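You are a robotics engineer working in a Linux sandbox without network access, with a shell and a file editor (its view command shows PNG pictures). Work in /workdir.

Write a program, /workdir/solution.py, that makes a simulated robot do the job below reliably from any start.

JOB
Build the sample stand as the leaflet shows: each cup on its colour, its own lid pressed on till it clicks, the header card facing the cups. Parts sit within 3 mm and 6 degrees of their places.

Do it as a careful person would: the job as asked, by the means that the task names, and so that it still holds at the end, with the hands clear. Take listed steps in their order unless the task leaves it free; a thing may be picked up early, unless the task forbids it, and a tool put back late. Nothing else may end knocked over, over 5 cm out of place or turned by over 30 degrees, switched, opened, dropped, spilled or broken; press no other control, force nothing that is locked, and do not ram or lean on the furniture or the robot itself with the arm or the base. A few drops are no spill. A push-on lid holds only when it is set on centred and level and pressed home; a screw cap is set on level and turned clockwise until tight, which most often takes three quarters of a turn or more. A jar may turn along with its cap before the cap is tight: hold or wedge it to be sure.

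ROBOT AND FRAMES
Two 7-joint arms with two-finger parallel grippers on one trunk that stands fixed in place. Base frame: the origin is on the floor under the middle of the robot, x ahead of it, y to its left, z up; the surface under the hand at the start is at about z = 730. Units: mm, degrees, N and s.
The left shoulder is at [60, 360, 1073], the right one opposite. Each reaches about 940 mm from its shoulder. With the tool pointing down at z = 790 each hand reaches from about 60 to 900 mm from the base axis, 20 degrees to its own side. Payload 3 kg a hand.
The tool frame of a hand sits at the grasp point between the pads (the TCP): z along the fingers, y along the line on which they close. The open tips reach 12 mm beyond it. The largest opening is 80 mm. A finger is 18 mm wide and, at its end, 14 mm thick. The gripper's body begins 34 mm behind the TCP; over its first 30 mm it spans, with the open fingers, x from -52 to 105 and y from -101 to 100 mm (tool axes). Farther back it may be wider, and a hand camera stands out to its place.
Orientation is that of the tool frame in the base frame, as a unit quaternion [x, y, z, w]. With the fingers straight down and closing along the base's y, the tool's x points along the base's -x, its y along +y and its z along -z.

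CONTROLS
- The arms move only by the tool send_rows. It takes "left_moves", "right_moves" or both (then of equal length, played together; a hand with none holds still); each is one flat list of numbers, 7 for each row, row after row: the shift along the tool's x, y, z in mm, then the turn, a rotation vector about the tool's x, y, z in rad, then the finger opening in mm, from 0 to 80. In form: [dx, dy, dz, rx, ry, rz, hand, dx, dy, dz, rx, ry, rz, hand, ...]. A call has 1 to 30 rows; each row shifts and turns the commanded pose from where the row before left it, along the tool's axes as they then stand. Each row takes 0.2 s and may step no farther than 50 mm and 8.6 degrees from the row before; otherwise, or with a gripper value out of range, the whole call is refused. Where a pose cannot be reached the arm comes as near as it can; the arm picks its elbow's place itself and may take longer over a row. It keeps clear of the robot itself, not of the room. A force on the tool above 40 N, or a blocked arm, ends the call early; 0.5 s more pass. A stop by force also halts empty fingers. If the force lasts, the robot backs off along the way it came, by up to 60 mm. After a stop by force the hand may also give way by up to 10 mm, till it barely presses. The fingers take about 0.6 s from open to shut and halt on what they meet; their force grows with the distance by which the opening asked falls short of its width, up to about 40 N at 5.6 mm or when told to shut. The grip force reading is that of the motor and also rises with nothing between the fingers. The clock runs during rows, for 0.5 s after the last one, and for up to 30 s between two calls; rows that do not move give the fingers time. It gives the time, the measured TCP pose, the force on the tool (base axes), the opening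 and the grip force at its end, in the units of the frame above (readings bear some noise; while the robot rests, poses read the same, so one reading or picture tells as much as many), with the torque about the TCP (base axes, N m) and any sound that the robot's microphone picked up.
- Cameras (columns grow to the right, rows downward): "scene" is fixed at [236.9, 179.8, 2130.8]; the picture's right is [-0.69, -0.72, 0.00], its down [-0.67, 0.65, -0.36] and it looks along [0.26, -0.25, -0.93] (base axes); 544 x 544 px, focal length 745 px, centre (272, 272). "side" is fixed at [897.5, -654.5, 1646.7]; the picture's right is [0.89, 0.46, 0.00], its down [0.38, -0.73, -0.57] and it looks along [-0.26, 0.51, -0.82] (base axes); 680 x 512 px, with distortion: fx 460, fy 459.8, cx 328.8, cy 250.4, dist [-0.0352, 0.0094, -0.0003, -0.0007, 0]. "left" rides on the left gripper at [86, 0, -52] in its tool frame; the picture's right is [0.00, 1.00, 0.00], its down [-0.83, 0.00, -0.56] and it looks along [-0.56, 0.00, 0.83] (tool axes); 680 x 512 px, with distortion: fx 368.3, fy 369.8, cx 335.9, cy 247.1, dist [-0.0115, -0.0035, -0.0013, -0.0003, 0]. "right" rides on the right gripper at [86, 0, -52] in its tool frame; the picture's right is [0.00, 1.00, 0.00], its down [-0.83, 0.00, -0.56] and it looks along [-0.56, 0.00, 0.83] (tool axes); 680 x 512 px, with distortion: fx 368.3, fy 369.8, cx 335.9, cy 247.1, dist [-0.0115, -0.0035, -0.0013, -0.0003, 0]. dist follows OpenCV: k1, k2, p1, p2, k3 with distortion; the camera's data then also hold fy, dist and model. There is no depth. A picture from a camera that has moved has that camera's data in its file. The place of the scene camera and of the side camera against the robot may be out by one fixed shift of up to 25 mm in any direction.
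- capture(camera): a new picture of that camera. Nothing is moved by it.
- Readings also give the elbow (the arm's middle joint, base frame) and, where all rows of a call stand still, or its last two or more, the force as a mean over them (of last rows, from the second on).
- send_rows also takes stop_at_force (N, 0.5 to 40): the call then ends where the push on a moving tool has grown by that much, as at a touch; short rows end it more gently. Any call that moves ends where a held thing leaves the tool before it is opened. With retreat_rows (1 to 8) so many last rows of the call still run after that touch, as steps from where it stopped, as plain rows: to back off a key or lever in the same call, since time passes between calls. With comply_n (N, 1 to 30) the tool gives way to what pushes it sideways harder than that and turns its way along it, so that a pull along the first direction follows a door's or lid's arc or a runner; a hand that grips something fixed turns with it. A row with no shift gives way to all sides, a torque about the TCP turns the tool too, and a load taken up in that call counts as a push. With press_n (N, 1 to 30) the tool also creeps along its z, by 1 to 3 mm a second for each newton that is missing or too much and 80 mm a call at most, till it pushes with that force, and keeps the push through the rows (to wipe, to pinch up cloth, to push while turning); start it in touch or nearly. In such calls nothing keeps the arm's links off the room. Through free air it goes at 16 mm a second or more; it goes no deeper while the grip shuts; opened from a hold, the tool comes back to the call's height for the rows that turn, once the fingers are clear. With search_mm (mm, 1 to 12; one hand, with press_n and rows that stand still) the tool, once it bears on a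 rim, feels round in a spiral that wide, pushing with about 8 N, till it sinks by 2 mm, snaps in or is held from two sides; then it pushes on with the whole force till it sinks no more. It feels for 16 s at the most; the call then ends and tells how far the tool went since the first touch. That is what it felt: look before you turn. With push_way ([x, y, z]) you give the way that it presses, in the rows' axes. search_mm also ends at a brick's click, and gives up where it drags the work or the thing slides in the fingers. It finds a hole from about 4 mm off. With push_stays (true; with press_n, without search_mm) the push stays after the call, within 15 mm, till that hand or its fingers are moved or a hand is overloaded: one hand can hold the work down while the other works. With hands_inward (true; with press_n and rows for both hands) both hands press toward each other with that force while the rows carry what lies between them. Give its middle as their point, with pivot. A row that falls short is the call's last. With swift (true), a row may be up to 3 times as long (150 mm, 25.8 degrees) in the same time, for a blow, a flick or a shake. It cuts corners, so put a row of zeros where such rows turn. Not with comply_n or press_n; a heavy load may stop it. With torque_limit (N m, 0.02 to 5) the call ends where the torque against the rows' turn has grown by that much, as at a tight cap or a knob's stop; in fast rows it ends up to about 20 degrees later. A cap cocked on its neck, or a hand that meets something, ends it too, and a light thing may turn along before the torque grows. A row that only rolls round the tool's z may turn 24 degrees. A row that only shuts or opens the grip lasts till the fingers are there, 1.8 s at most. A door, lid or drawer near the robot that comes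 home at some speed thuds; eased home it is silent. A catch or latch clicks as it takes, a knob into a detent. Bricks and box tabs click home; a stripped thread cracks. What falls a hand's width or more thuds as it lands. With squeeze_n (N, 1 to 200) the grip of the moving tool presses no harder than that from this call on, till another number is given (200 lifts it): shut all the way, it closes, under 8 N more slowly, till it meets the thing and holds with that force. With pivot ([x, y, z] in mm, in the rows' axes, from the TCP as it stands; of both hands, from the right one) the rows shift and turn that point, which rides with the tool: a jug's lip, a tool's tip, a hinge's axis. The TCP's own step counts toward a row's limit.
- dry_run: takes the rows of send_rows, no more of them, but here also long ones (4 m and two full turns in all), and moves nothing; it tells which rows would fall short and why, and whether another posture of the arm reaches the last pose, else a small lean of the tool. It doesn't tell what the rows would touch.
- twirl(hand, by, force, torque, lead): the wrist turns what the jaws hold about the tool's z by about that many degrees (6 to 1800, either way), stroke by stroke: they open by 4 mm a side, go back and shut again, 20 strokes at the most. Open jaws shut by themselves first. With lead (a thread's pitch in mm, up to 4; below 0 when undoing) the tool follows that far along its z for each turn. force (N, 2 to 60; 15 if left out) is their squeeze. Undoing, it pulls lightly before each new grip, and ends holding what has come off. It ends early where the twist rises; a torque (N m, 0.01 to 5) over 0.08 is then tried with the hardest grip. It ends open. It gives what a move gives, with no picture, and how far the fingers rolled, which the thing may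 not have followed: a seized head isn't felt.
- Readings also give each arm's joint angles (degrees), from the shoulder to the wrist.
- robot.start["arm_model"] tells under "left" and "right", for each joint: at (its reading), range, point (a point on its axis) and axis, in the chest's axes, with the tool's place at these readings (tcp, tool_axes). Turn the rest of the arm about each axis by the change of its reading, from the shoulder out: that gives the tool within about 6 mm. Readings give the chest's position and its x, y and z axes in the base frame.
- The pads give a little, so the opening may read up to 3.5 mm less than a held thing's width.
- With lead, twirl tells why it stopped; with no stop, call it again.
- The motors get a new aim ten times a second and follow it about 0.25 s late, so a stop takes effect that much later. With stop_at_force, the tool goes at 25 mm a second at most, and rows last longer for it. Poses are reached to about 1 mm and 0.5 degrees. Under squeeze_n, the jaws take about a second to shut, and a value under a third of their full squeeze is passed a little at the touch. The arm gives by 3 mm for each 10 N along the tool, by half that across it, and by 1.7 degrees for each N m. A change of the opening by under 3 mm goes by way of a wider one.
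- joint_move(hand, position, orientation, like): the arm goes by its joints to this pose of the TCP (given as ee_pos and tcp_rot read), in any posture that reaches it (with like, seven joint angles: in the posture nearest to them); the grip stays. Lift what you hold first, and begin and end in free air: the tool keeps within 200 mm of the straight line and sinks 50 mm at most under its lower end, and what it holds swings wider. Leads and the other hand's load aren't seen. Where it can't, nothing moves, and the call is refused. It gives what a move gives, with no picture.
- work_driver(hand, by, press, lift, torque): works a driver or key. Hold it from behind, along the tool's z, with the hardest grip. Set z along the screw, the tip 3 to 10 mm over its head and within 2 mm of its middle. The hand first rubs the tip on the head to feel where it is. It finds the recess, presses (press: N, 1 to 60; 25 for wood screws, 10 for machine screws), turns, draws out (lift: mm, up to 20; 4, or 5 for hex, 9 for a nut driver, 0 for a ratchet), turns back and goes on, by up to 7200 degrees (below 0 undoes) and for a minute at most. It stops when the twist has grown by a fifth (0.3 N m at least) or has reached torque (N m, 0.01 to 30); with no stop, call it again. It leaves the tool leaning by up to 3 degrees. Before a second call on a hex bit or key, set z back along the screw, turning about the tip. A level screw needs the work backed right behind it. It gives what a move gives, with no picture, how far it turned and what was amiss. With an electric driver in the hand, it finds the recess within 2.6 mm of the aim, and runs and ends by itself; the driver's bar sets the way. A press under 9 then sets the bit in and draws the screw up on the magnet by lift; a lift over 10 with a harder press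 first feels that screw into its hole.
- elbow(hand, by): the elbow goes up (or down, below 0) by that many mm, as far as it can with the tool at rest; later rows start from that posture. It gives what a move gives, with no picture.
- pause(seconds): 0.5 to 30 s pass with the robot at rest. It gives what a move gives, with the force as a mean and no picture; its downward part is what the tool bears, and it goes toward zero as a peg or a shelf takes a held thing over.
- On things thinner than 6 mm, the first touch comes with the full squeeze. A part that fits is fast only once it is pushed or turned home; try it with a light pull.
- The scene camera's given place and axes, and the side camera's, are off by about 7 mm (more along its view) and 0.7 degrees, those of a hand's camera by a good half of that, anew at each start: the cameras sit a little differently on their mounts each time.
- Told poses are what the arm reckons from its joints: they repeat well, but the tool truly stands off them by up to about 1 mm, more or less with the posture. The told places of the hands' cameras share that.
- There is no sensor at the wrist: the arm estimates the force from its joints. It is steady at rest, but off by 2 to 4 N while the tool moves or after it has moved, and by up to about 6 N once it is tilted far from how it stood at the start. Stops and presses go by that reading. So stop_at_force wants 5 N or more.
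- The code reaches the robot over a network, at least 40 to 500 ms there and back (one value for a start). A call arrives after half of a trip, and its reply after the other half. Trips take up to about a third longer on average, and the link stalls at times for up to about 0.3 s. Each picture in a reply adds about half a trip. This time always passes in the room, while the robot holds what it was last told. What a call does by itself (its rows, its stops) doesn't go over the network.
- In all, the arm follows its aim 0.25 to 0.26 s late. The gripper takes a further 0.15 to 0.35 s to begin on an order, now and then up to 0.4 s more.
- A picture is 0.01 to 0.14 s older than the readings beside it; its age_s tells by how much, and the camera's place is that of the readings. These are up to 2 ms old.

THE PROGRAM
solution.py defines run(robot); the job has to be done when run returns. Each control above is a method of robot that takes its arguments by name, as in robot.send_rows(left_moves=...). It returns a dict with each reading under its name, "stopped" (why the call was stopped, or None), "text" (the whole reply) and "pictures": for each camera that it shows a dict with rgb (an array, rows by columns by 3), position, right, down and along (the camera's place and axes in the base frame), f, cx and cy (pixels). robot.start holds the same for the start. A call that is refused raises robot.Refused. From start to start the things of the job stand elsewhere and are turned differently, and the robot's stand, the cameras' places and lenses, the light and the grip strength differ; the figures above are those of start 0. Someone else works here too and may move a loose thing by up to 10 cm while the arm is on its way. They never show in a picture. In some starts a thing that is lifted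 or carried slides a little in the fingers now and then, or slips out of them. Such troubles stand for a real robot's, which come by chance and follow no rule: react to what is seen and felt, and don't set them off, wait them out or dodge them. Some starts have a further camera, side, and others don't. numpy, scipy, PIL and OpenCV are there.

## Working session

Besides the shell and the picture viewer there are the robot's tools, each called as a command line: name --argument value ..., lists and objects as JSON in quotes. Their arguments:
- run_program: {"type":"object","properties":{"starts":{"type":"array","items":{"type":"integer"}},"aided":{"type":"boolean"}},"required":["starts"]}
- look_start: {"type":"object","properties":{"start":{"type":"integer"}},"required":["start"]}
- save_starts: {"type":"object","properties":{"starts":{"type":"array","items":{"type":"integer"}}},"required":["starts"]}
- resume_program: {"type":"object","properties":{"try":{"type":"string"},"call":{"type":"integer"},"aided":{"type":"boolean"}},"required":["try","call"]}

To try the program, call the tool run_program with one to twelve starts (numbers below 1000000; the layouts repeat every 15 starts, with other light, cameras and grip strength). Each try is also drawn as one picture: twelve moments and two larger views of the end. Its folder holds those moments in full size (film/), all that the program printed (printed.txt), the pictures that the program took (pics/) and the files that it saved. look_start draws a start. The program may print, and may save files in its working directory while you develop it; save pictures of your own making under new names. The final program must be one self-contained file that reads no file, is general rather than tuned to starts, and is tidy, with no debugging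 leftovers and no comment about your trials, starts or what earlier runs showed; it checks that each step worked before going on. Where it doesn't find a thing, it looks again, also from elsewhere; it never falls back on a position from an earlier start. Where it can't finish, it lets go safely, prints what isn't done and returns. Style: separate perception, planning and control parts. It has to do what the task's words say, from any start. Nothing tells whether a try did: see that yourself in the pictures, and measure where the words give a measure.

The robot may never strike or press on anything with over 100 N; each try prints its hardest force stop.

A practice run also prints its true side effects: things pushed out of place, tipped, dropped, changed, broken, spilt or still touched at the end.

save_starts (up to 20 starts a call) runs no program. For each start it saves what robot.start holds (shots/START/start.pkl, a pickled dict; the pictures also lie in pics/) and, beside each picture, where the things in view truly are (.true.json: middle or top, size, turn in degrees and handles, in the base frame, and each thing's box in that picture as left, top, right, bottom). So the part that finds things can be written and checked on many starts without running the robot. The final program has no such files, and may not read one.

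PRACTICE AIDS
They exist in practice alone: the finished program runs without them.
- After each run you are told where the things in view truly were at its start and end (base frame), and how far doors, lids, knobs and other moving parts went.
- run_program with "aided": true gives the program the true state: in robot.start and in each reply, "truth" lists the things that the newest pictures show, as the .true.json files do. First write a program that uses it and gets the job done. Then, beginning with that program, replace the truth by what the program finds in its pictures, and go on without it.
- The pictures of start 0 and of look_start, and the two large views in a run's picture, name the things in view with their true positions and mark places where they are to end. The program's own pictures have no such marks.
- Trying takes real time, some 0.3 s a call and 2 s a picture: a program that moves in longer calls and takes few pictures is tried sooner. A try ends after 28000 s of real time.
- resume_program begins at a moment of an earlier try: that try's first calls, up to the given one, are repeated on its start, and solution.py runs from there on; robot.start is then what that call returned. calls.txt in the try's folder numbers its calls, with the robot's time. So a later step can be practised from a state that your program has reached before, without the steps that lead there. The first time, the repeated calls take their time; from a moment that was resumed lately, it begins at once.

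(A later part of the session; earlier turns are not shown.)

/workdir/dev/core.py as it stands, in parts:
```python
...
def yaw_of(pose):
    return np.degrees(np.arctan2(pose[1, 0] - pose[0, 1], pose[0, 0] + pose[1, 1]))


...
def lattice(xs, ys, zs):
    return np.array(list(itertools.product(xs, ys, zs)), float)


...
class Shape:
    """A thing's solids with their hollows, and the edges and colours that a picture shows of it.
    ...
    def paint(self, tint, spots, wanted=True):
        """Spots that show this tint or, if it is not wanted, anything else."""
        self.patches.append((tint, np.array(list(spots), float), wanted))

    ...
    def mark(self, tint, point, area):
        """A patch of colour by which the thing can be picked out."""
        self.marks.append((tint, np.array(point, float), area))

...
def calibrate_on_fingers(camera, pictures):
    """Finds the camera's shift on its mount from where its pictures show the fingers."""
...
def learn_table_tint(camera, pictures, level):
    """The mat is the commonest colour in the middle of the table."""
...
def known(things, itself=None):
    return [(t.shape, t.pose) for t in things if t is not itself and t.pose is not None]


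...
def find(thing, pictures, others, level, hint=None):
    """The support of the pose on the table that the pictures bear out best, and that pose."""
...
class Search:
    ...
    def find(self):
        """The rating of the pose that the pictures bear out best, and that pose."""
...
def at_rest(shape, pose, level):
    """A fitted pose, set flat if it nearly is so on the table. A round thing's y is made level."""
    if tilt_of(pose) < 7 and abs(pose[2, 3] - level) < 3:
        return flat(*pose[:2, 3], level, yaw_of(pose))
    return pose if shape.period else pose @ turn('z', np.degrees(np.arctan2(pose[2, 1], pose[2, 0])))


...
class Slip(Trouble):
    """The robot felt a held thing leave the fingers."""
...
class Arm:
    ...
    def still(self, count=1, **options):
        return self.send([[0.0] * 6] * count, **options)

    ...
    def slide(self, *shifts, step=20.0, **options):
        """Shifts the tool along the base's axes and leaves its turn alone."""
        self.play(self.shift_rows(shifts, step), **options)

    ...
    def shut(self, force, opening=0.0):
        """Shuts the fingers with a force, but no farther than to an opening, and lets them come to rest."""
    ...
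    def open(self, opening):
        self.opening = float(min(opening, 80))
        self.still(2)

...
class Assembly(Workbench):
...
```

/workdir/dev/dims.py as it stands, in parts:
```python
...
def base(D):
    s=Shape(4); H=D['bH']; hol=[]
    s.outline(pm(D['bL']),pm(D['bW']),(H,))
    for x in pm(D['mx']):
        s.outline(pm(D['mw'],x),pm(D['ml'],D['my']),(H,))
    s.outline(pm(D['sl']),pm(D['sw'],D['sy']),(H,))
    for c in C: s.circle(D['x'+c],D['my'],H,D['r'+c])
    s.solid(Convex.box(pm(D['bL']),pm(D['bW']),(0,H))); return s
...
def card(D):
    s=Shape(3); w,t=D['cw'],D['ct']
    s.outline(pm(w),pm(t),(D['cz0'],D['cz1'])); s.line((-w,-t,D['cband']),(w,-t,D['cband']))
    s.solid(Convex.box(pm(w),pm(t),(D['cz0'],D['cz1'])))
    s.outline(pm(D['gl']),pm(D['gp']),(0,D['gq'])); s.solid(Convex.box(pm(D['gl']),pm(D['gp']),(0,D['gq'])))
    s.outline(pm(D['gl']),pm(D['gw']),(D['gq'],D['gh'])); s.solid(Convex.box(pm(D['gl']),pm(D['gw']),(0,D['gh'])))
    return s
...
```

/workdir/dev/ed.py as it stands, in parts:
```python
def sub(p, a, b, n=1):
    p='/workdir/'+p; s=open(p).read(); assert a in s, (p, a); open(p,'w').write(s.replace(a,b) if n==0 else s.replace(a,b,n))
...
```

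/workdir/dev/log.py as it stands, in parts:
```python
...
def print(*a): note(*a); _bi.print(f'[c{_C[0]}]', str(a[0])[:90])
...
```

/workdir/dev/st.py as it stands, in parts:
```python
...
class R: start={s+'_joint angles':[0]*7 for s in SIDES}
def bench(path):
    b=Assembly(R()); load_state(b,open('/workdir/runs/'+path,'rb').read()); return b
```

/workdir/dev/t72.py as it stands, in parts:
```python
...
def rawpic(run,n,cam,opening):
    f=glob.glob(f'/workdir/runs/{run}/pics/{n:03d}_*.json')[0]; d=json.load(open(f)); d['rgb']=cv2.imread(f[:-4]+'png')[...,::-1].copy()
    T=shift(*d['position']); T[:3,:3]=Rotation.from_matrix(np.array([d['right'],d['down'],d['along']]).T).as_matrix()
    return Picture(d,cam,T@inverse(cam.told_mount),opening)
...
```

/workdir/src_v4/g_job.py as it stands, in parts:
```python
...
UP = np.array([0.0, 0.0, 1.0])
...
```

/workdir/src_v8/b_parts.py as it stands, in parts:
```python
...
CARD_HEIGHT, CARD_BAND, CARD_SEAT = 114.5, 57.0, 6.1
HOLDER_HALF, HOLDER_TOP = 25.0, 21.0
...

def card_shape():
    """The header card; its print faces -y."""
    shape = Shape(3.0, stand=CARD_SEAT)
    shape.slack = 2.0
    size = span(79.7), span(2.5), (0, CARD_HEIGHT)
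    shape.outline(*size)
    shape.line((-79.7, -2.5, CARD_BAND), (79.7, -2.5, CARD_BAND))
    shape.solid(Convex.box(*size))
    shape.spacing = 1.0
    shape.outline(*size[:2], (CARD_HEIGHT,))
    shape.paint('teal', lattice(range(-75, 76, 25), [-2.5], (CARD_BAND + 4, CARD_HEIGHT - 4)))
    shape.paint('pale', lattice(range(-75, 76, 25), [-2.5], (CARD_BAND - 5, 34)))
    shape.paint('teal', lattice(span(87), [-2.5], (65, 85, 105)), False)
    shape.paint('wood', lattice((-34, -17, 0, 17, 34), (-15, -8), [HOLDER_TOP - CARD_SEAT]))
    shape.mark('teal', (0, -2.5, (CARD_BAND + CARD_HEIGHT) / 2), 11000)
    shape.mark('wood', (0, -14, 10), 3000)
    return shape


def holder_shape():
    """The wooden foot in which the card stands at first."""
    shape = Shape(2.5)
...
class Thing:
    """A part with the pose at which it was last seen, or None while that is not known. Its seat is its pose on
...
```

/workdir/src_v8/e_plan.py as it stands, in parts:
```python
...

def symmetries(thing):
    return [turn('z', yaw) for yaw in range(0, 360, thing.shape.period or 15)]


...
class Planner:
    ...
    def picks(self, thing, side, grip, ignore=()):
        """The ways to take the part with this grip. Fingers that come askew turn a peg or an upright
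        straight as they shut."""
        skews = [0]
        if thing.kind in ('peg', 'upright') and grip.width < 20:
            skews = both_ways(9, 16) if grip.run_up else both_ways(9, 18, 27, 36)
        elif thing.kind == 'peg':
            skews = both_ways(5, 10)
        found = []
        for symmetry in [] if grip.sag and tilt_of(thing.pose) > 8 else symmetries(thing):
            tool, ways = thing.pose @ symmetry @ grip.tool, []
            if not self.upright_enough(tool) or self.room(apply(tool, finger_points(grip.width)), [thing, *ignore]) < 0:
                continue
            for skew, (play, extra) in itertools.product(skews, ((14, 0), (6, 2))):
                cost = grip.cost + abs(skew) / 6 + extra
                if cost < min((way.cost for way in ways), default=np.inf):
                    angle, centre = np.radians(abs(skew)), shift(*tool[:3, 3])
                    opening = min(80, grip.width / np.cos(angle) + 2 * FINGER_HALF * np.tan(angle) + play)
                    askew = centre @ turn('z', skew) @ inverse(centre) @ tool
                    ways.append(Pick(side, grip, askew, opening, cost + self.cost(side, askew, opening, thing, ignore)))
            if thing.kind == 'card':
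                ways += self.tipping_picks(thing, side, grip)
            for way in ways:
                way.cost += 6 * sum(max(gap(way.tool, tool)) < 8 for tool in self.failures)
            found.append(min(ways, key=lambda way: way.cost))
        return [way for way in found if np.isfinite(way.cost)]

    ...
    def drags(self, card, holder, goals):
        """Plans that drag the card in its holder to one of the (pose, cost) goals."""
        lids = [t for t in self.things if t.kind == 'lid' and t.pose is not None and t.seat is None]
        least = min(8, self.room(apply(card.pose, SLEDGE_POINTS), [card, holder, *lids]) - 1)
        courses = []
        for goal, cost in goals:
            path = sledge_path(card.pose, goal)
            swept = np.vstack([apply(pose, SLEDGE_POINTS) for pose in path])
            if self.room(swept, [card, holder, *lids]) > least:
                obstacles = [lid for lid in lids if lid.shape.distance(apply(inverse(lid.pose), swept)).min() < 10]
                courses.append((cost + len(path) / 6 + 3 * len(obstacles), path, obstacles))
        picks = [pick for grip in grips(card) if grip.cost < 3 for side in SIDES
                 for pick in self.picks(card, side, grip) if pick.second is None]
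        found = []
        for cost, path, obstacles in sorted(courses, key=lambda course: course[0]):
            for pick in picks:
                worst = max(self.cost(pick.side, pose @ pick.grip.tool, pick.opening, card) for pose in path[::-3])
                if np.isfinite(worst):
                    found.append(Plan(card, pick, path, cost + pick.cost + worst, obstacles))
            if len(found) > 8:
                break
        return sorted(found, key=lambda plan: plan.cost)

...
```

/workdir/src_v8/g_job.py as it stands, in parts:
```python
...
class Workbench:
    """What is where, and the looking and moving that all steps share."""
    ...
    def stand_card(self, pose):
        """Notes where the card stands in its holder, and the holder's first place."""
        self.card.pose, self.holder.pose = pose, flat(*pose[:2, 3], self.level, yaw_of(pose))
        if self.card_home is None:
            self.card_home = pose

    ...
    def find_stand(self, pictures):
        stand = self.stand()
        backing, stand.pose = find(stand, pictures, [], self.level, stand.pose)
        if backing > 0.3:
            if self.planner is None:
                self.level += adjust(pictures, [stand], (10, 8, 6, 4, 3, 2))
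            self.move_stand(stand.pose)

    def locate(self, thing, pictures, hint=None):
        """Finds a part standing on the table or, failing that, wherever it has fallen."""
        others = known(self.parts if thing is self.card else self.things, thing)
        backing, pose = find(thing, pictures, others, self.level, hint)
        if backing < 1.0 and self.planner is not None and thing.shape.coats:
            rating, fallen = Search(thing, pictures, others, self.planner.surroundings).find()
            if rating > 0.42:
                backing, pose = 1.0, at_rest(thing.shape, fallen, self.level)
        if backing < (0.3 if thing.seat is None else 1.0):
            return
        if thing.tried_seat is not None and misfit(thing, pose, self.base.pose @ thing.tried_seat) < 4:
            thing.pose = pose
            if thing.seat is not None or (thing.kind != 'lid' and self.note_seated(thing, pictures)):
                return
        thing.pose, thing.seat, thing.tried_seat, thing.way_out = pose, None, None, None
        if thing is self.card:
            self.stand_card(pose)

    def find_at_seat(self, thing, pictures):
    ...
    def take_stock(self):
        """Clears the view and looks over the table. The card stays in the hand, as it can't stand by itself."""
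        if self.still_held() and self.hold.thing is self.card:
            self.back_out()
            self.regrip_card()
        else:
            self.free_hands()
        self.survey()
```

View /workdir/runs/057_start57/film.png

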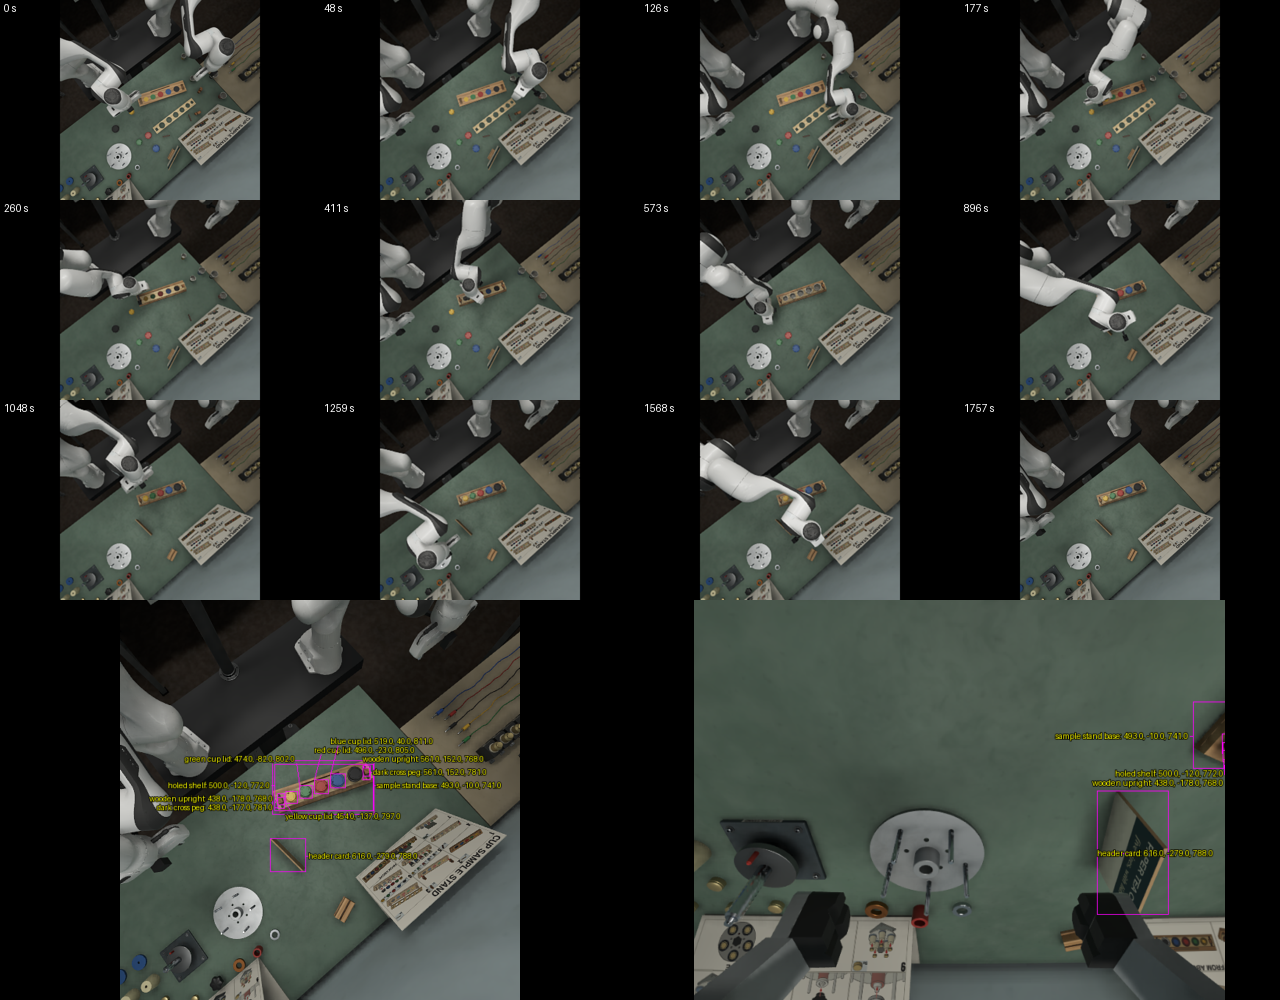

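```bash
cd /workdir; python3 - <<'EOF'
import cv2,glob,numpy as np
ims=[]
for run,n in (('057_start57',537),('057_start57',541),('057_start57',553),('057_start57',556),('057_start57',559),('057_start57',562),('045_start46',704),('045_start46',717),('045_start46',720),('045_start46',723),('045_start46',728),('045_start46',701)):
    im=cv2.imread(glob.glob(f'runs/{run}/pics/{n:03d}_*.png')[0]); cv2.putText(im,str(n),(5,25),0,.8,(0,255,255),2); ims.append(im)
m=np.vstack([np.hstack(ims[i:i+4]) for i in range(0,12,4)]); cv2.imwrite('/tmp/v.png',cv2.resize(m,None,fx=.6,fy=.6,interpolation=cv2.INTER_AREA))
EOF
grep -n "coat" src/a_geom.py src/b_parts.py; sed -n 140,215p src/a_geom.py; sed -n 1,27p src/c_vision.py; sed -n 62,110p src/c_vision.py
```

```text
src/a_geom.py:152:        self.solids, self.cones, self.tubes, self.patches, self.marks, self.coats = [], [], [], [], [], []
src/a_geom.py:159:    def coat(self, tint, spots, normals=(0, 0, 0)):
src/a_geom.py:161:        self.coats.append((tint, spots, np.broadcast_to(normals, spots.shape)))
src/b_parts.py:65:    shape.coat('shelf', np.r_[lattice(webs, (-25, -9, 9, 25), [7]), lattice(span(191), (-25, -9, 9, 25), [7])])
src/b_parts.py:90:    shape.coat('wood', np.r_[lattice(span(7), (-22, -7, 7, 22), (2, 14, 26)), lattice(span(7), span(9), (35, 45, 53))])
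src/b_parts.py:108:    shape.coat('peg', lattice(span(2.2), np.linspace(-26, 26, 9), span(2.2, half)))
src/b_parts.py:131:            shape.coat(band, ring(cup_wall(colour, z), z, 14), ring(1, 0, 14))
src/b_parts.py:132:    shape.coat('paper', np.r_[ring(radius - 3, height, 16), ring(radius / 2, height, 8)], UP)
src/b_parts.py:147:    shape.coat(colour, np.r_[ring(radius - 1.5, 2.5, 20), ring(crown - 1.5, LID_HEIGHT - 1.5, 20)])
        return (points @ self.normals.T - self.offsets).max(-1)


class Shape:
    """A thing's solids with their hollows, and the edges and colours that a picture shows of it.
    It looks the same after a turn by its period (0 if it is round), and stands so high above the table.
    A doubtful share of its patches of colour may look wrong, and it may lean by its slack about its x.
    However it has fallen, it looks as if its z were no farther from upright than its greatest tilt."""

    def __init__(self, spacing=2.0, period=360, stand=0.0, greatest_tilt=180):
        self.spacing, self.period, self.stand, self.greatest_tilt = spacing, period, stand, greatest_tilt
        self.doubtful, self.slack = 0.0, 0.0
        self.solids, self.cones, self.tubes, self.patches, self.marks, self.coats = [], [], [], [], [], []
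        self.points, self.tangents = np.zeros((0, 3)), np.zeros((0, 3))

    def paint(self, tint, spots, wanted=True):
        """Spots that show this tint or, if it is not wanted, anything else."""
        self.patches.append((tint, np.array(list(spots), float), wanted))

    def coat(self, tint, spots, normals=(0, 0, 0)):
        """Spots that show this tint in any pose: toward their normals or, without any, to all sides."""
        self.coats.append((tint, spots, np.broadcast_to(normals, spots.shape)))

    def mark(self, tint, point, area):
        """A patch of colour by which the thing can be picked out."""
        self.marks.append((tint, np.array(point, float), area))

    def solid(self, body, *hollows):
        self.solids.append((body, hollows))

    def line(self, a, b):
        a, b = np.array(a, float), np.array(b, float)
        length = np.linalg.norm(b - a)
        count = max(2, int(length / self.spacing + 0.37))
        inset = min(1.2, length / 4) / length
        self.points = np.r_[self.points, a + np.linspace(inset, 1 - inset, count)[:, None] * (b - a)]
        self.tangents = np.r_[self.tangents, np.tile((b - a) / length, (count, 1))]

    def outline(self, xs, ys, zs):
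        """The edges of a box, or of a rectangle where one of the spans is a single value."""
        for a, b in itertools.combinations(itertools.product(xs, ys, zs), 2):
            if np.count_nonzero(np.subtract(a, b)) == 1:
                self.line(a, b)

    def circle(self, x, y, z, radius, count=48):
        self.points = np.r_[self.points, ring(radius, z, count, x, y)]
        self.tangents = np.r_[self.tangents, np.cross([0, 0, 1], ring(1, 0, count))]

    def cone(self, zs, radii, *hollows):
        self.solid(Convex.cone(0, 0, zs, radii), *hollows)
        self.cones.append((zs, radii))

    def tube(self, z, radius, thickness):
        """A rolled rim."""
        core = Shape()
        core.circle(0, 0, z, radius, 56)
        self.tubes.append((core, thickness))

    def edges(self, eye):
        """Edge points and tangents, with the silhouettes of round bodies as seen from the eye, and which
        of them belong to a rim: those run so that the bright rim is always on the same side."""
        points, tangents = [self.points], [self.tangents]
        for core, thickness in self.tubes:
            across = np.cross(core.tangents, eye - core.points)
            across *= thickness / np.linalg.norm(across, axis=1, keepdims=True)
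            points += [core.points + across, core.points - across]
            tangents += [core.tangents, -core.tangents]
        first, last = len(self.points), sum(map(len, points))
        for (z0, z1), (r0, r1) in self.cones:
            level = r0 + (r1 - r0) / (z1 - z0) * (eye[2] - z0)
            spread = np.arccos(np.clip(level / max(np.hypot(*eye[:2]), 1e-6), -1, 1))
            for angle in np.arctan2(eye[1], eye[0]) + np.array([spread, -spread]):
                a, b = (np.array([r * np.cos(angle), r * np.sin(angle), z]) for r, z in ((r0, z0), (r1, z1)))
                steps = np.linspace(0.15, 0.85, max(2, int((z1 - z0) / self.spacing + 0.37)))
                points.append(a + steps[:, None] * (b - a))
                tangents.append(np.tile((b - a) / np.linalg.norm(b - a), (len(steps), 1)))

# ======================================================================================
# Perception: pictures, and fitting shapes to their edges
# ======================================================================================

FIXED = 1e-3

# Ranges of log(red / green), log(blue / green) and log(brightness), each less that of the table's mat.
TINTS = {
    'mat': ((-0.06, 0.055), (-0.07, 0.055), (-1.3, 0.5)),
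    'shaded mat': ((-0.08, 0.10), (-0.09, 0.08), (-1.3, 0.5)),
    'side table': ((0.19, 0.27), (-0.085, -0.01), (-0.5, 0.7)),
    'wood': ((0.29, 0.70), (-0.50, -0.13), (-1.7, 1.0)),
    'shelf': ((0.16, 0.36), (-0.26, -0.03), (0.1, 1.3)),
    'peg': ((0.20, 0.64), (-0.14, 0.12), (-1.7, 0.1)),
    'paper': ((0.09, 0.27), (-0.03, 0.14), (-1.0, 1.3)),
    'pale': ((0.09, 0.27), (-0.10, 0.06), (-0.5, 1.3)),
    'teal': ((-0.40, -0.06), (0.03, 0.30), (-2.0, -0.3)),
    'yellow': ((0.15, 0.60), (-2.00, -0.48), (-1.7, 1.3)),
    'green': ((-1.00, -0.16), (-0.80, -0.11), (-2.0, 0.8)),
    'red': ((0.70, 2.00), (-0.35, 0.25), (-2.0, 0.8)),
    'blue': ((-1.00, -0.08), (0.33, 1.20), (-2.0, 0.8)),
    'black': ((0.02, 0.27), (0.03, 0.26), (-3.0, -0.2)),
    'ink': ((-0.15, 0.27), (-0.15, 0.30), (-3.5, -1.05)),
}
BIT = {tint: 1 << index for index, tint in enumerate(TINTS)}
BIT['table'] = BIT['shaded mat'] | BIT['side table']
    @property
    def pose(self):
        return self.told @ self.nudge @ self.camera.correction

    @property
    def eye(self):
        return self.pose[:3, 3]

    @property
    def hand(self):
        """The pose of the tool that carries the camera."""
        return self.told @ self.nudge @ inverse(self.told) @ self.tool

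    def project(self, points):
        """Pixels of points in the base frame, and whether they lie in the picture."""
        local = apply(inverse(self.pose), points)
        depth = np.maximum(local[..., 2], 1.0)
        x, y = (np.clip(local[..., i] / depth, -1.5, 1.5) for i in (0, 1))
        k1, k2, p1, p2, k3 = self.distortion
        r2 = x * x + y * y
        radial = 1 + r2 * (k1 + r2 * (k2 + r2 * k3))
        bent = np.stack([x * radial + 2 * p1 * x * y + p2 * (r2 + 2 * x * x),
                         y * radial + p1 * (r2 + 2 * y * y) + 2 * p2 * x * y], -1)
        pixels = bent * self.focal + self.centre
        return pixels, (local[..., 2] > 20) & np.all((pixels > 4) & (pixels < self.size - 5), axis=-1)

    def on_level(self, pixels, z):
        """Where the rays through these pixels meet a level plane."""
        matrix = np.array([[self.focal[0], 0, self.centre[0]], [0, self.focal[1], self.centre[1]], [0, 0, 1]])
        plain = cv2.undistortPoints(np.array(pixels, float).reshape(-1, 1, 2), matrix, self.distortion)[:, 0]
        rays = np.c_[plain, np.ones(len(plain))] @ self.pose[:3, :3].T
        return self.eye + rays * (z - self.eye[2]) / np.minimum(rays[:, 2:], -1e-3)

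    @cached_property
    def hues(self):
        red, green, blue = cv2.split(cv2.GaussianBlur(self.smooth, (0, 0), 1.0) + 4)
        return np.log(np.dstack([red / green, blue / green, (red + green + blue) / 3]))

    @cached_property
    def tints(self):
        """For each pixel, one bit for each tint that it may be."""
        hues = self.hues - self.camera.table_tint.astype(np.float32)
        bits = np.zeros(self.rgb.shape[:2], np.uint16)
        for tint, ranges in TINTS.items():
            bits[cv2.inRange(hues, *np.array(ranges).T) > 0] |= BIT[tint]
        return bits

    def silhouette(self, pairs):
        """The pixels that these (shape, pose) pairs take up."""
```

View /tmp/v.png

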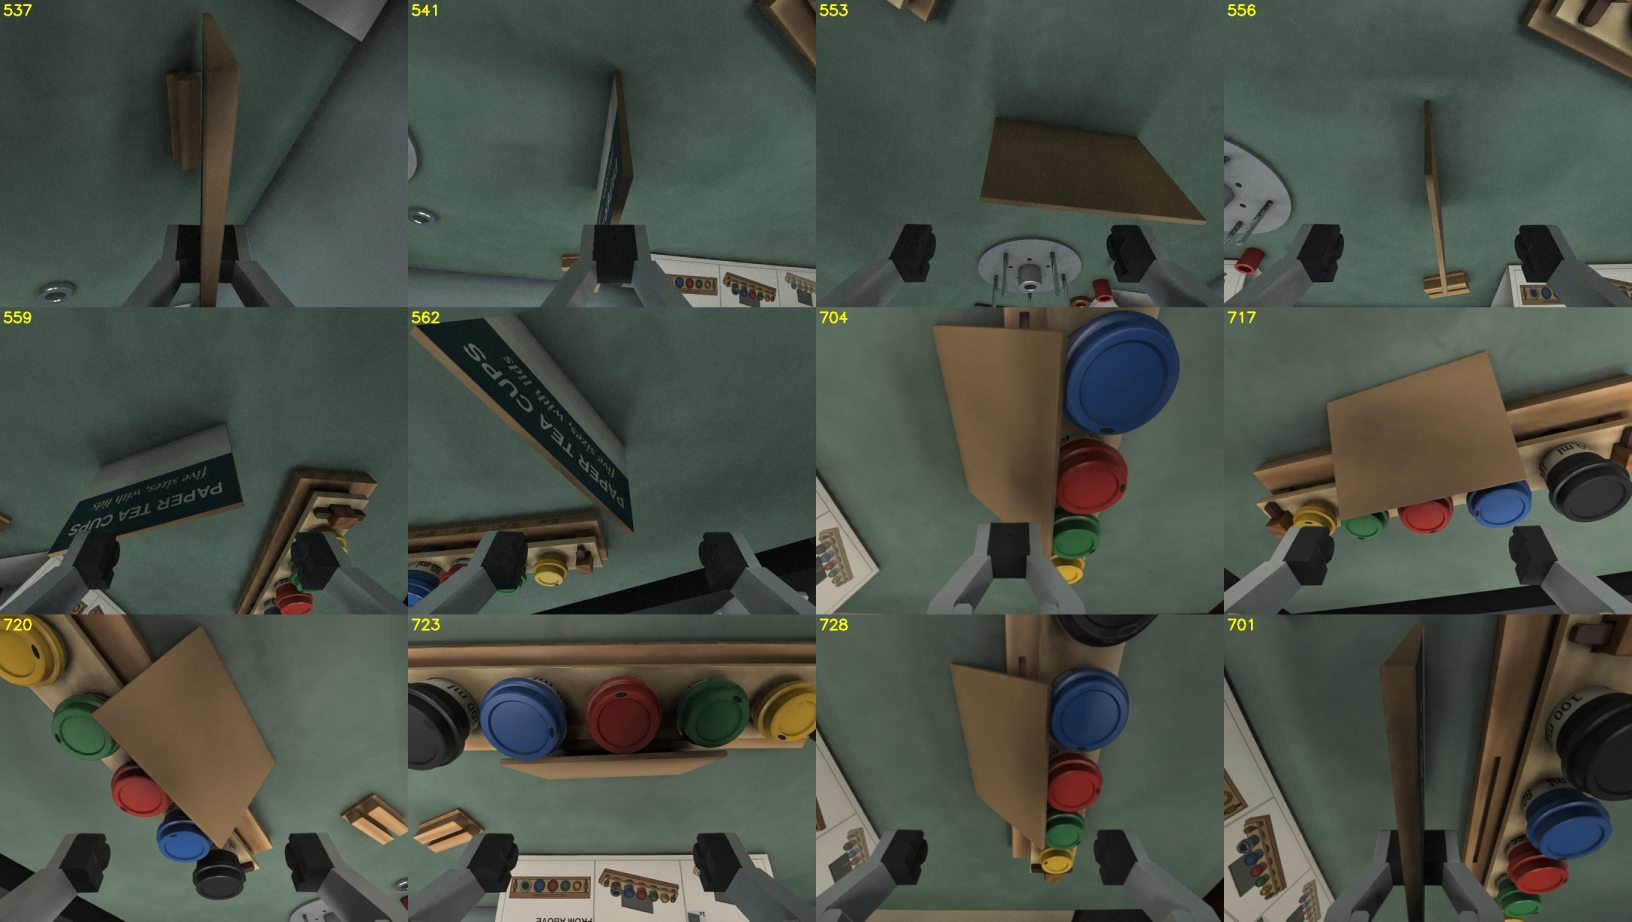

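```bash
cd /workdir; grep -n "CLEARANCES\b.*=\|CLEARANCE.* = " src_v*/*.py | cut -c1-170; sed -n 196,220p src/b_parts.py; sed -n 300,364p src/d_detect.py; cat dev/drop.py dev/cardonly.py; cat dev/st.py; grep -l "card" runs/*/printed.txt | xargs grep -h "Trouble.*card" | sed 's/.*Trouble/Trouble/' | sort | uniq -c
```

```text
src_v4/e_plan.py:13:CLEARANCES = {'upright': 25, 'shelf': 15, 'peg': 15, 'cup': 20, 'lid': 15, 'card': 12}
src_v5/e_plan.py:13:CLEARANCES = {'upright': 25, 'shelf': 15, 'peg': 15, 'cup': 20, 'lid': 15, 'card': 12}
src_v5/e_plan.py:14:ARM_CLEARANCE = 50.0
src_v6/e_plan.py:13:CLEARANCES = {'upright': 25, 'shelf': 15, 'peg': 15, 'cup': 20, 'lid': 15, 'card': 12}
src_v6/e_plan.py:14:ARM_CLEARANCE = 50.0
src_v7/e_plan.py:13:CLEARANCES = {'upright': 25, 'shelf': 15, 'peg': 15, 'cup': 20, 'lid': 15, 'card': 35}
src_v7/e_plan.py:14:ARM_CLEARANCE = 50.0
src_v8/e_plan.py:13:CLEARANCES = {'upright': 25, 'shelf': 15, 'peg': 15, 'cup': 20, 'lid': 15, 'card': 35}
src_v8/e_plan.py:14:ARM_CLEARANCE = 50.0
@dataclass(eq=False)
class Thing:
    """A part with the pose at which it was last seen, or None while that is not known. Its seat is its pose on
    the base once it is mounted. It was last brought to the tried seat; the way out is the shift that frees it there."""
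    kind: str
    shape: Shape
    colour: str = ''
    pose: np.ndarray = None
    seat: np.ndarray = None
    tried_seat: np.ndarray = None
    way_out: np.ndarray = None

    def __post_init__(self):
        corners = self.shape.corners()
        self.centre = (corners.min(0) + corners.max(0)) / 2
        self.radius = np.linalg.norm(corners - self.centre, axis=1).max()

    def __str__(self):
        return f'{self.colour} {self.kind}'.strip()

    @property
    def middle(self):
        return apply(self.pose, self.centre)


class Surroundings:
    """All that stands about besides the parts (leaflet, wall, the neighbours' things), as a height map.
    Space is free where a picture shows the bare table or a part behind it."""

    CELL = 2 * RELIEF_CELL

    def __init__(self, pictures, things, level):
        self.origin = np.array([200.0, -760.0, level])
        count = np.array([112, 190, 42])
        floor = self.origin + self.CELL * lattice(range(count[0]), range(count[1]), [0])
        filled = np.ones((count[2], len(floor)), bool)
        for picture in pictures:
            sight = self._free_sight(picture, things)
            for layer, cells in enumerate(filled):
                open_cells = np.flatnonzero(cells)
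                points = floor[open_cells] + [0, 0, layer * self.CELL]
                pixels, inside = picture.project(points)
                seen_through = inside & (np.linalg.norm(points - picture.eye, axis=1) < lookup(sight, pixels))
                cells[open_cells[seen_through]] = False
        self.heights = self.CELL * np.cumprod(filled, axis=0).sum(0).reshape(count[:2])
        self._limit_heights()
        solid = self.CELL * np.arange(count[2]) < self.heights[..., None]
        self.room = self.CELL * (ndimage.distance_transform_edt(~solid) - 0.5)

    @staticmethod
    def _free_sight(picture, things):
        """For each pixel, how far its ray is known to meet none of the surroundings."""
        sight = np.where(picture.tints & (BIT['mat'] | BIT['side table']) > 0, 750, 0).astype(np.float32)
        for thing in things:
            if thing.pose is not None:
                far = np.linalg.norm(thing.middle - picture.eye) + (40 if thing.kind == 'card' else thing.radius + 20)
                sight[picture.silhouette([(thing.shape, thing.pose)])] = far
        sight = cv2.erode(cv2.dilate(sight, np.ones((3, 3))), np.ones((7, 7)))
        _, labels, stats, _ = cv2.connectedComponentsWithStats((sight > 0).astype(np.uint8))
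        sight[stats[labels, cv2.CC_STAT_AREA] < 0.04 * sight.size] = 0
        sight[picture.silhouette([(picture.fingers, picture.hand)])] = 0
        return sight

    def _limit_heights(self):
        """The pictures only bound the heights. Wide things are leaflets that lean back to the wall; the rest is low."""
        free = ndimage.binary_opening(self.heights == 0, np.ones((2, 2)))
        rows = np.arange(len(free))[:, None]
        front = np.maximum.accumulate(np.where(free, rows, -1), axis=0)
        heights = np.where((front >= 0) & ndimage.binary_opening(self.heights > 0, np.ones((2, 2))), self.heights, 0.0)
        taken = heights > 0
        wide = taken & ndimage.binary_opening(ndimage.maximum_filter1d(taken, 6, axis=0), np.ones((1, 32)))
        ramp = 1.8 * self.CELL * np.cumsum(np.maximum.accumulate(wide, axis=0), axis=0) - 10
        self.heights = np.where(ramp > 0, ramp, np.minimum(heights, 72))
        self.heights[np.flatnonzero(free.sum(1) > 20).max():] = np.inf

    def relief(self, pairs):
        """The height of the surroundings and of (shape, pose) pairs over each small square of the table."""
        heights = np.kron(np.minimum(self.heights, 400), np.ones((2, 2)))
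        for shape, pose in pairs:
            for body, _ in shape.solids:
                corners = apply(pose, body.corners) - self.origin
                outline = cv2.convexHull((corners[:, 1::-1] / RELIEF_CELL).round().astype(np.int32))
                heights = np.maximum(heights, cv2.fillConvexPoly(np.zeros_like(heights), outline, corners[:, 2].max()))
        return heights

    def distance(self, points):
        cells = (points - self.origin) / self.CELL
        return ndimage.map_coordinates(self.room, cells.T, order=1, mode='nearest')
_DROPS = {}
def _choose(self, robot):
    rng = _DROPS['rng'] = np.random.default_rng(int(abs(robot.start['left_ee_pos'][0] * robot.start['right_ee_pos'][1])))
    for group in (self.cups, self.lids, [*self.uprights, *self.pegs, self.shelf]):
        _DROPS[group[rng.integers(len(group))]] = True
_wrap(Workbench, '__init__', lambda r, self, robot: _choose(self, robot))
_oldaim = Assembly.aim
def _aim(self, picture, seat, receiver):
    hold, rng = self.hold, _DROPS['rng']
    if _DROPS.pop(hold.thing, False):
        angle, far = rng.uniform(0, 2 * np.pi), rng.uniform(4, 30)
        way = far * np.array([np.cos(angle), np.sin(angle), 0])
        hold.arm.slide(8 * UP, way)
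        print(f'DROP {hold.thing} {way.round()}')
        before = hold.arm.opening
        hold.arm.open(hold.grip.width + 10); hold.arm.still(3); hold.arm.slide(25 * UP); hold.arm.open(before)
        raise Trouble('dropped for practice')
    return _oldaim(self, picture, seat, receiver)
Assembly.aim = _aim
Assembly.steps = lambda self: [(self.fit_card, self.card)]
_take2 = Workbench.take
_ONCE = [1]
def _t(self, thing, pick):
    if thing is self.card and _ONCE:
        _ONCE.pop()
        rng = np.random.default_rng(int(abs(pick.tool[0, 3] * 1000)))
        off = shift(rng.uniform(-13, 13), 0, -rng.uniform(6, 18) * (21 > CARD_HEIGHT - pick.grip.tool[2, 3] + 5 and .4 or 1))
        print('OFF', off[:3, 3]); note('OFF', off[:3, 3])
        pick = replace(pick, tool=pick.tool @ off, second=None if pick.second is None else pick.second @ off)
    return _take2(self, thing, pick)
Workbench.take = _t
_wrap(Workbench, 'regrip_card', lambda r, self: note('  REGRIP', self.hold.grip.tool[:3, 3], untwist(inverse(second_card_grip(self.hold.grip).tool) @ self.hold.grip.tool), _F[-1][1].agreement))
from data import *
import time
_src=open('/workdir/dev/log.py').read(); import pickle as _pk
exec(_src[_src.index('def load_state'):_src.index('_oldplay =')])
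class R: start={s+'_joint angles':[0]*7 for s in SIDES}
def bench(path):
    b=Assembly(R()); load_state(b,open('/workdir/runs/'+path,'rb').read()); return b
      1 Trouble: the card does not go into its place.
      3 Trouble: the card has not stayed in its place.
      5 Trouble: the card has slid in the fingers.
      1 Trouble: the card has swung in the fingers.
      2 Trouble: the card is not in the fingers as it was taken.
     14 Trouble: the card is not to be seen.
      5 Trouble: the holder of the card is out of reach.
```

```bash
cd /workdir; grep -H "Trouble.*card" runs/*/printed.txt | sed 's/printed.txt.*Trouble//' | uniq -c; ls -ld --time-style=+%H:%M src_v6 src_v7 runs/03[6-9]_* runs/04[0-4]_* | awk '{print $6,$7}' | tr '\n' ';'; diff <(grep -n "card" src_v6/*.py | cut -d: -f3-) <(grep -n "card" src_v7/*.py | cut -d: -f3-) | head -60
```

```text
      1 runs/021_start8/: the card has not stayed in its place.
      4 runs/021_start8/: the card is not to be seen.
      1 runs/030_start22/: the card does not go into its place.
      1 runs/032_start38/: the card has not stayed in its place.
      1 runs/043_start8/: the card has swung in the fingers.
      5 runs/043_start8/: the holder of the card is out of reach.
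      1 runs/044_start0/: the card has slid in the fingers.
      2 runs/044_start14/: the card has slid in the fingers.
      1 runs/044_start7/: the card has slid in the fingers.
      1 runs/044_start8/: the card has slid in the fingers.
      1 runs/045_start46/: the card is not in the fingers as it was taken.
      5 runs/045_start46/: the card is not to be seen.
      1 runs/045_start48/: the card has not stayed in its place.
      1 runs/057_start57/: the card is not in the fingers as it was taken.
      5 runs/057_start57/: the card is not to be seen.
19:19 runs/036_start13;19:27 runs/037_start13;19:26 runs/037_start26;19:32 runs/038_start18;19:32 runs/038_start25;19:38 runs/039_start13;20:13 runs/040_start17;20:27 runs/040_start24;20:10 runs/040_start25;20:16 runs/040_start26;20:37 runs/041_start17;20:34 runs/041_start24;20:52 runs/042_start13;20:46 runs/042_start18;21:56 runs/043_start13;21:58 runs/043_start17;22:00 runs/043_start18;22:07 runs/043_start21;22:07 runs/043_start24;21:58 runs/043_start8;23:55 runs/044_start0;00:05 runs/044_start14;23:52 runs/044_start7;23:51 runs/044_start8;22:16 src_v6;00:10 src_v7;6c6
< CLEARANCES = {'upright': 25, 'shelf': 15, 'peg': 15, 'cup': 20, 'lid': 15, 'card': 12}
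---
> CLEARANCES = {'upright': 25, 'shelf': 15, 'peg': 15, 'cup': 20, 'lid': 15, 'card': 35}
9a10,11
> def second_card_grip(first):
>     """A grip with the hand the same way round as in the first, and the card's end well in view of its camera."""
17a20,22
>     def standing_spot(self, side, ways, card, near):
>         """A pose near another at which the card can stand on the bare table in each of some grips, if there is any."""
>                 if all(self.placing_cost(side, spot, grip, card, ()) < 1 for grip in ways):
44a50,51
>             if hold.thing is self.card and max(gap(change, np.eye(4))) > 5:
>                 raise Trouble('the card has slid in the fingers')
53a61,65
>     def regrip_card(self):
>         """Stands the card on the table between the loosened fingers, and takes it anew."""
>         hold, arm, grip = self.hold, self.hold.arm, second_card_grip(self.hold.grip)
>         spot = self.planner.standing_spot(arm.side, (hold.grip, grip), self.card, hold.pose)
>             raise Trouble('there is no room to stand the card on the table')
64a77
>             self.regrip_card()
```

```bash
cd /workdir; cd dev; python3 - <<'EOF'
from ed import *
sub('src/b_parts.py', '''def card_shape():
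    """The header card; its print faces -y."""
    shape = Shape(3.0, stand=CARD_SEAT)
''', '''def card_shape(in_holder=True):
    """The header card; its print faces -y."""
    shape = Shape(3.0, stand=CARD_SEAT * in_holder)
''')
sub('src/b_parts.py', '''    shape.paint('wood', lattice((-34, -17, 0, 17, 34), (-15, -8), [HOLDER_TOP - CARD_SEAT]))
    shape.mark('teal', (0, -2.5, (CARD_BAND + CARD_HEIGHT) / 2), 11000)
    shape.mark('wood', (0, -14, 10), 3000)
''', '''    shape.mark('teal', (0, -2.5, (CARD_BAND + CARD_HEIGHT) / 2), 11000)
    if in_holder:
        shape.paint('wood', lattice((-34, -17, 0, 17, 34), (-15, -8), [HOLDER_TOP - CARD_SEAT]))
        shape.mark('wood', (0, -14, 10), 3000)
    else:
        shape.mark('pale', (0, -2.5, CARD_BAND / 2), 7000)
''')
sub('src/g_job.py', '''            if rating > 0.42:
                backing, pose = 1.0, at_rest(thing.shape, fallen, self.level)
''', '''            if rating > 0.42:
                backing, pose = 1.0, at_rest(thing.shape, fallen, self.level)
        if backing < 1.0 and self.planner is not None and thing is self.card:
            on_edge = find(Thing('card', card_shape(in_holder=False)), pictures, others, self.level, hint)
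            backing, pose = max((backing, pose), on_edge, key=lambda entry: entry[0])
''')
sub('src/g_job.py', '''        if thing is self.card:
            self.stand_card(pose)
''', '''        if thing is self.card and in_holder(thing, self.level):
            self.stand_card(pose)
''')
sub('src/g_job.py', "The card stays in the hand, as it can't stand by itself.", "The card stays in the hand, as it would easily topple.")
sub('src/e_plan.py', "'card': 35}", "'card': 20}")
sub('src/e_plan.py', '''def symmetries(thing):''', '''def in_holder(card, level):
    return card.pose[2, 3] > level + CARD_SEAT / 2


def symmetries(thing):''')
sub('src/e_plan.py', '''            if thing.kind == 'card':
                ways +=''', '''            if thing.kind == 'card' and in_holder(thing, self.level):
                ways +=''')
sub('src/e_plan.py', '''        """Plans that drag the card in its holder to one of the (pose, cost) goals."""
''', '''        """Plans that drag the card in its holder to one of the (pose, cost) goals."""
        if not in_holder(card, self.level):
            return []
''')
sub('src/b_parts.py', 'def card_shape(in_holder=True):', 'def card_shape(with_holder=True):')
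sub('src/b_parts.py', 'CARD_SEAT * in_holder', 'CARD_SEAT * with_holder')
sub('src/b_parts.py', '    if in_holder:', '    if with_holder:')
sub('src/g_job.py', 'card_shape(in_holder=False)', 'card_shape(with_holder=False)')
EOF
cd ..; cat > dev/lose.py <<'EOF'

Assembly.steps = lambda self: [(self.fit_card, self.card)]
_go0 = Workbench.go
_LOSE = [1, 2]
def _go(self, arm, path, step=45.0):
    if self.hold is not None and self.hold.thing is self.card and _LOSE and len(path) > 3:
        mode = _LOSE.pop()
        bottoms = [(p @ self.hold.held)[2, 3] - self.level for p in path]
        k = int(np.argmin(bottoms[2:])) + 2
        print('LOSE', mode, k, np.round(bottoms))
        if bottoms[k] > 30:
            _LOSE.append(mode)
            return _go0(self, arm, path, step)
        _go0(self, arm, path[:k + 1], step)
        arm.open(9); arm.still(3)
        if mode == 1:
            arm.slide(30 * UP)
        arm.shut(30)
        raise Slip('practice')
    return _go0(self, arm, path, step)
Workbench.go = _go
EOF
dev/build.sh dev/log.py dev/lose.py; cat > dev/t80.py <<'EOF'
from st import *
from t72 import rawpic
import time
b=Assembly(R()); b0=bench('048_start49/state_289.pkl')
run='057_start57'
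def nums(side): return [int(f.split('/')[-1][:3]) for f in sorted(glob.glob(f'/workdir/runs/{run}/pics/*_{side}.png'))][1:]
first=[];late=[];close=[]
for s,a in b.arms.items():
    a.camera.mounts.append(np.median(b0.arms[s].camera.mounts,axis=0))
    own=[rawpic(run,n,a.camera,80) for n in nums(s)[:7]]
    calibrate_on_fingers(a.camera,own[:3]); learn_table_tint(a.camera,own,730); first+=own
    late+=[rawpic(run,n,a.camera,80) for n in [n for n in nums(s) if n>563][:7]]
close=[rawpic(run,n,b.arms['right'].camera,80) for n in (553,556,559,562)]
b.find_stand(first); print(b.base.pose[:3,3], b.level)
b.locate(b.card,first); print(b.card.pose[:3,3], find(b.card,first,known([b.base]),b.level)[0], find(Thing('card',card_shape(False)),first,known([b.base]),b.level))
for pics in (close+late,late,close):
  for sh in (True,False):
    t=time.time(); k,p=find(Thing('card',card_shape(sh)),pics,known([b.base]),b.level); print(len(pics),sh,round(k,2),None if p is None else (p[:3,3],yaw_of(p)),round(time.time()-t,1))
EOF
cd dev; python3 t80.py
```

```text
[492.82 -10.14 729.71] 729.7102928718585
[ 912.43 -244.48  735.81] 2.78656462585034 (np.float64(0.37068679783852865), array([[   0.35,    0.94,    0.02,  913.99],
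       [  -0.94,    0.35,    0.01, -243.53],
       [  -0.  ,   -0.02,    1.  ,  729.71],
       [   0.  ,    0.  ,    0.  ,    1.  ]]))
18 True 0.0 None 7.6
18 False 1.84 (array([ 615.87, -278.37,  729.71]), np.float64(7.219447194633404)) 2.5
14 True 0.0 (array([878.59,  23.24, 735.81]), np.float64(122.41580747595347)) 6.6
14 False 1.47 (array([ 616.13, -278.21,  729.71]), np.float64(6.922537202124281)) 2.3
4 True 0.0 None 1.3
4 False 1.97 (array([ 616.55, -278.19,  729.71]), np.float64(7.208655098477401)) 0.9
```

run_program --starts '[57,46]'

```text
start 57: the program ran to its end; ended at 975 s after 482 calls; force stops 0; side effects: none; picture: runs/058_start57/film.png
truly, at the start (base frame, mm): sample stand base middle [493.0, -10.0, 741.0], turned 70.0 degrees; holed shelf middle [696.0, -43.0, 734.0], turned -92.0 degrees; wooden upright middle [794.0, 109.0, 758.0], turned 166.0 degrees; dark cross peg middle [784.0, 38.0, 734.0], turned -110.0 degrees; wooden upright middle [669.0, 244.0, 758.0], turned 21.0 degrees; dark cross peg middle [775.0, -195.0, 734.0], turned -27.0 degrees; header card middle [912.0, -245.0, 793.0], turned -69.0 degrees; yellow sample cup middle [369.0, 329.0, 751.0], turned -116.0 degrees; green sample cup middle [561.0, 257.0, 753.0], turned 56.0 degrees; red sample cup middle [815.0, 344.0, 755.0], turned -175.0 degrees; blue sample cup middle [558.0, 353.0, 758.0], turned -4.0 degrees; black sample cup middle [645.0, 404.0, 762.0], turned 171.0 degrees; yellow cup lid middle [456.0, -288.0, 737.0], turned -83.0 degrees; green cup lid middle [678.0, -384.0, 737.0], turned 131.0 degrees; red cup lid middle [683.0, -299.0, 737.0], turned 98.0 degrees; blue cup lid middle [796.0, -313.0, 737.0], turned -114.0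 degrees
truly, at the end (base frame, mm): sample stand base middle [493.0, -10.0, 741.0], turned 70.0 degrees; holed shelf middle [696.0, -43.0, 734.0], turned -92.0 degrees; wooden upright middle [794.0, 109.0, 758.0], turned 166.0 degrees; dark cross peg middle [784.0, 38.0, 734.0], turned -110.0 degrees; wooden upright middle [669.0, 244.0, 758.0], turned 21.0 degrees; dark cross peg middle [775.0, -195.0, 734.0], turned -27.0 degrees; header card middle [798.0, -280.0, 746.0], turned -67.0 degrees; yellow sample cup middle [369.0, 329.0, 751.0], turned -116.0 degrees; green sample cup middle [561.0, 257.0, 753.0], turned 56.0 degrees; red sample cup middle [815.0, 344.0, 755.0], turned -175.0 degrees; blue sample cup middle [558.0, 353.0, 758.0], turned -4.0 degrees; black sample cup middle [645.0, 404.0, 762.0], turned 171.0 degrees; yellow cup lid middle [456.0, -288.0, 737.0], turned -83.0 degrees; green cup lid middle [678.0, -384.0, 737.0], turned 131.0 degrees; red cup lid middle [683.0, -299.0, 737.0], turned 98.0 degrees; blue cup lid middle [796.0, -313.0, 737.0], turned -114.0 degrees
[c63] LOSE
[c71] Trouble: the card has slid in the fingers.
[c72] LOSE
[c79] Trouble: practice.
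[c180] Trouble: the card is not to be seen.
[c282] Trouble: the card is not to be seen.
[c378] Trouble: the card is not to be seen.
[c478] Trouble: the card is not to be seen.
[c482] Not in place: shelf, card, yellow cup, green cup, red cup, blue cup, black cup, upright, u

start 46: the program ran to its end; ended at 1129 s after 571 calls; force stops 0; side effects: none; picture: runs/058_start46/film.png
truly, at the start (base frame, mm): sample stand base middle [589.0, 65.0, 741.0], turned -90.0 degrees; holed shelf middle [686.0, 112.0, 734.0], turned -91.0 degrees; wooden upright middle [752.0, 365.0, 758.0], turned 84.0 degrees; dark cross peg middle [509.0, 130.0, 734.0], turned -22.0 degrees; wooden upright middle [762.0, 246.0, 758.0], turned -129.0 degrees; dark cross peg middle [699.0, -128.0, 734.0], turned -42.0 degrees; header card middle [777.0, -165.0, 793.0], turned -65.0 degrees; yellow sample cup middle [609.0, 384.0, 751.0], turned 52.0 degrees; green sample cup middle [469.0, 312.0, 753.0], turned -171.0 degrees; red sample cup middle [853.0, 389.0, 755.0], turned -37.0 degrees; blue sample cup middle [633.0, 499.0, 758.0], turned -6.0 degrees; black sample cup middle [354.0, 184.0, 762.0], turned -29.0 degrees; yellow cup lid middle [457.0, 40.0, 737.0], turned 128.0 degrees; green cup lid middle [885.0, -328.0, 737.0], turned 149.0 degrees; red cup lid middle [481.0, -199.0, 737.0], turned -158.0 degrees; blue cup lid middle [501.0, -339.0, 737.0], turned 143.0 degrees
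truly, at the end (base frame, mm): sample stand base middle [589.0, 65.0, 741.0], turned -90.0 degrees; holed shelf middle [686.0, 112.0, 734.0], turned -91.0 degrees; wooden upright middle [752.0, 365.0, 758.0], turned 84.0 degrees; dark cross peg middle [509.0, 130.0, 734.0], turned -22.0 degrees; wooden upright middle [762.0, 246.0, 758.0], turned -129.0 degrees; dark cross peg middle [699.0, -129.0, 734.0], turned -42.0 degrees; header card middle [673.0, 16.0, 797.0], turned -90.0 degrees; yellow sample cup middle [609.0, 384.0, 751.0], turned 52.0 degrees; green sample cup middle [469.0, 312.0, 753.0], turned -171.0 degrees; red sample cup middle [853.0, 389.0, 755.0], turned -37.0 degrees; blue sample cup middle [633.0, 499.0, 758.0], turned -6.0 degrees; black sample cup middle [354.0, 184.0, 762.0], turned -29.0 degrees; yellow cup lid middle [457.0, 40.0, 737.0], turned 128.0 degrees; green cup lid middle [885.0, -328.0, 737.0], turned 149.0 degrees; red cup lid middle [481.0, -199.0, 737.0], turned -158.0 degrees; blue cup lid middle [501.0, -339.0, 737.0], turned 143.0 degrees
[c61] LOSE
[c69] LOSE
[c78] Trouble: the card is not in the fingers as it was taken.
[c187] Trouble: the card is not where it was.
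[c281] Trouble: the card is not to be seen.
[c372] Trouble: the card is not to be seen.
[c467] Trouble: the card is not to be seen.
[c567] Trouble: the card is not where it was.
[c571] Not in place: shelf, card, yellow cup, green cup, red cup, blue cup, black cup, upright, u
```

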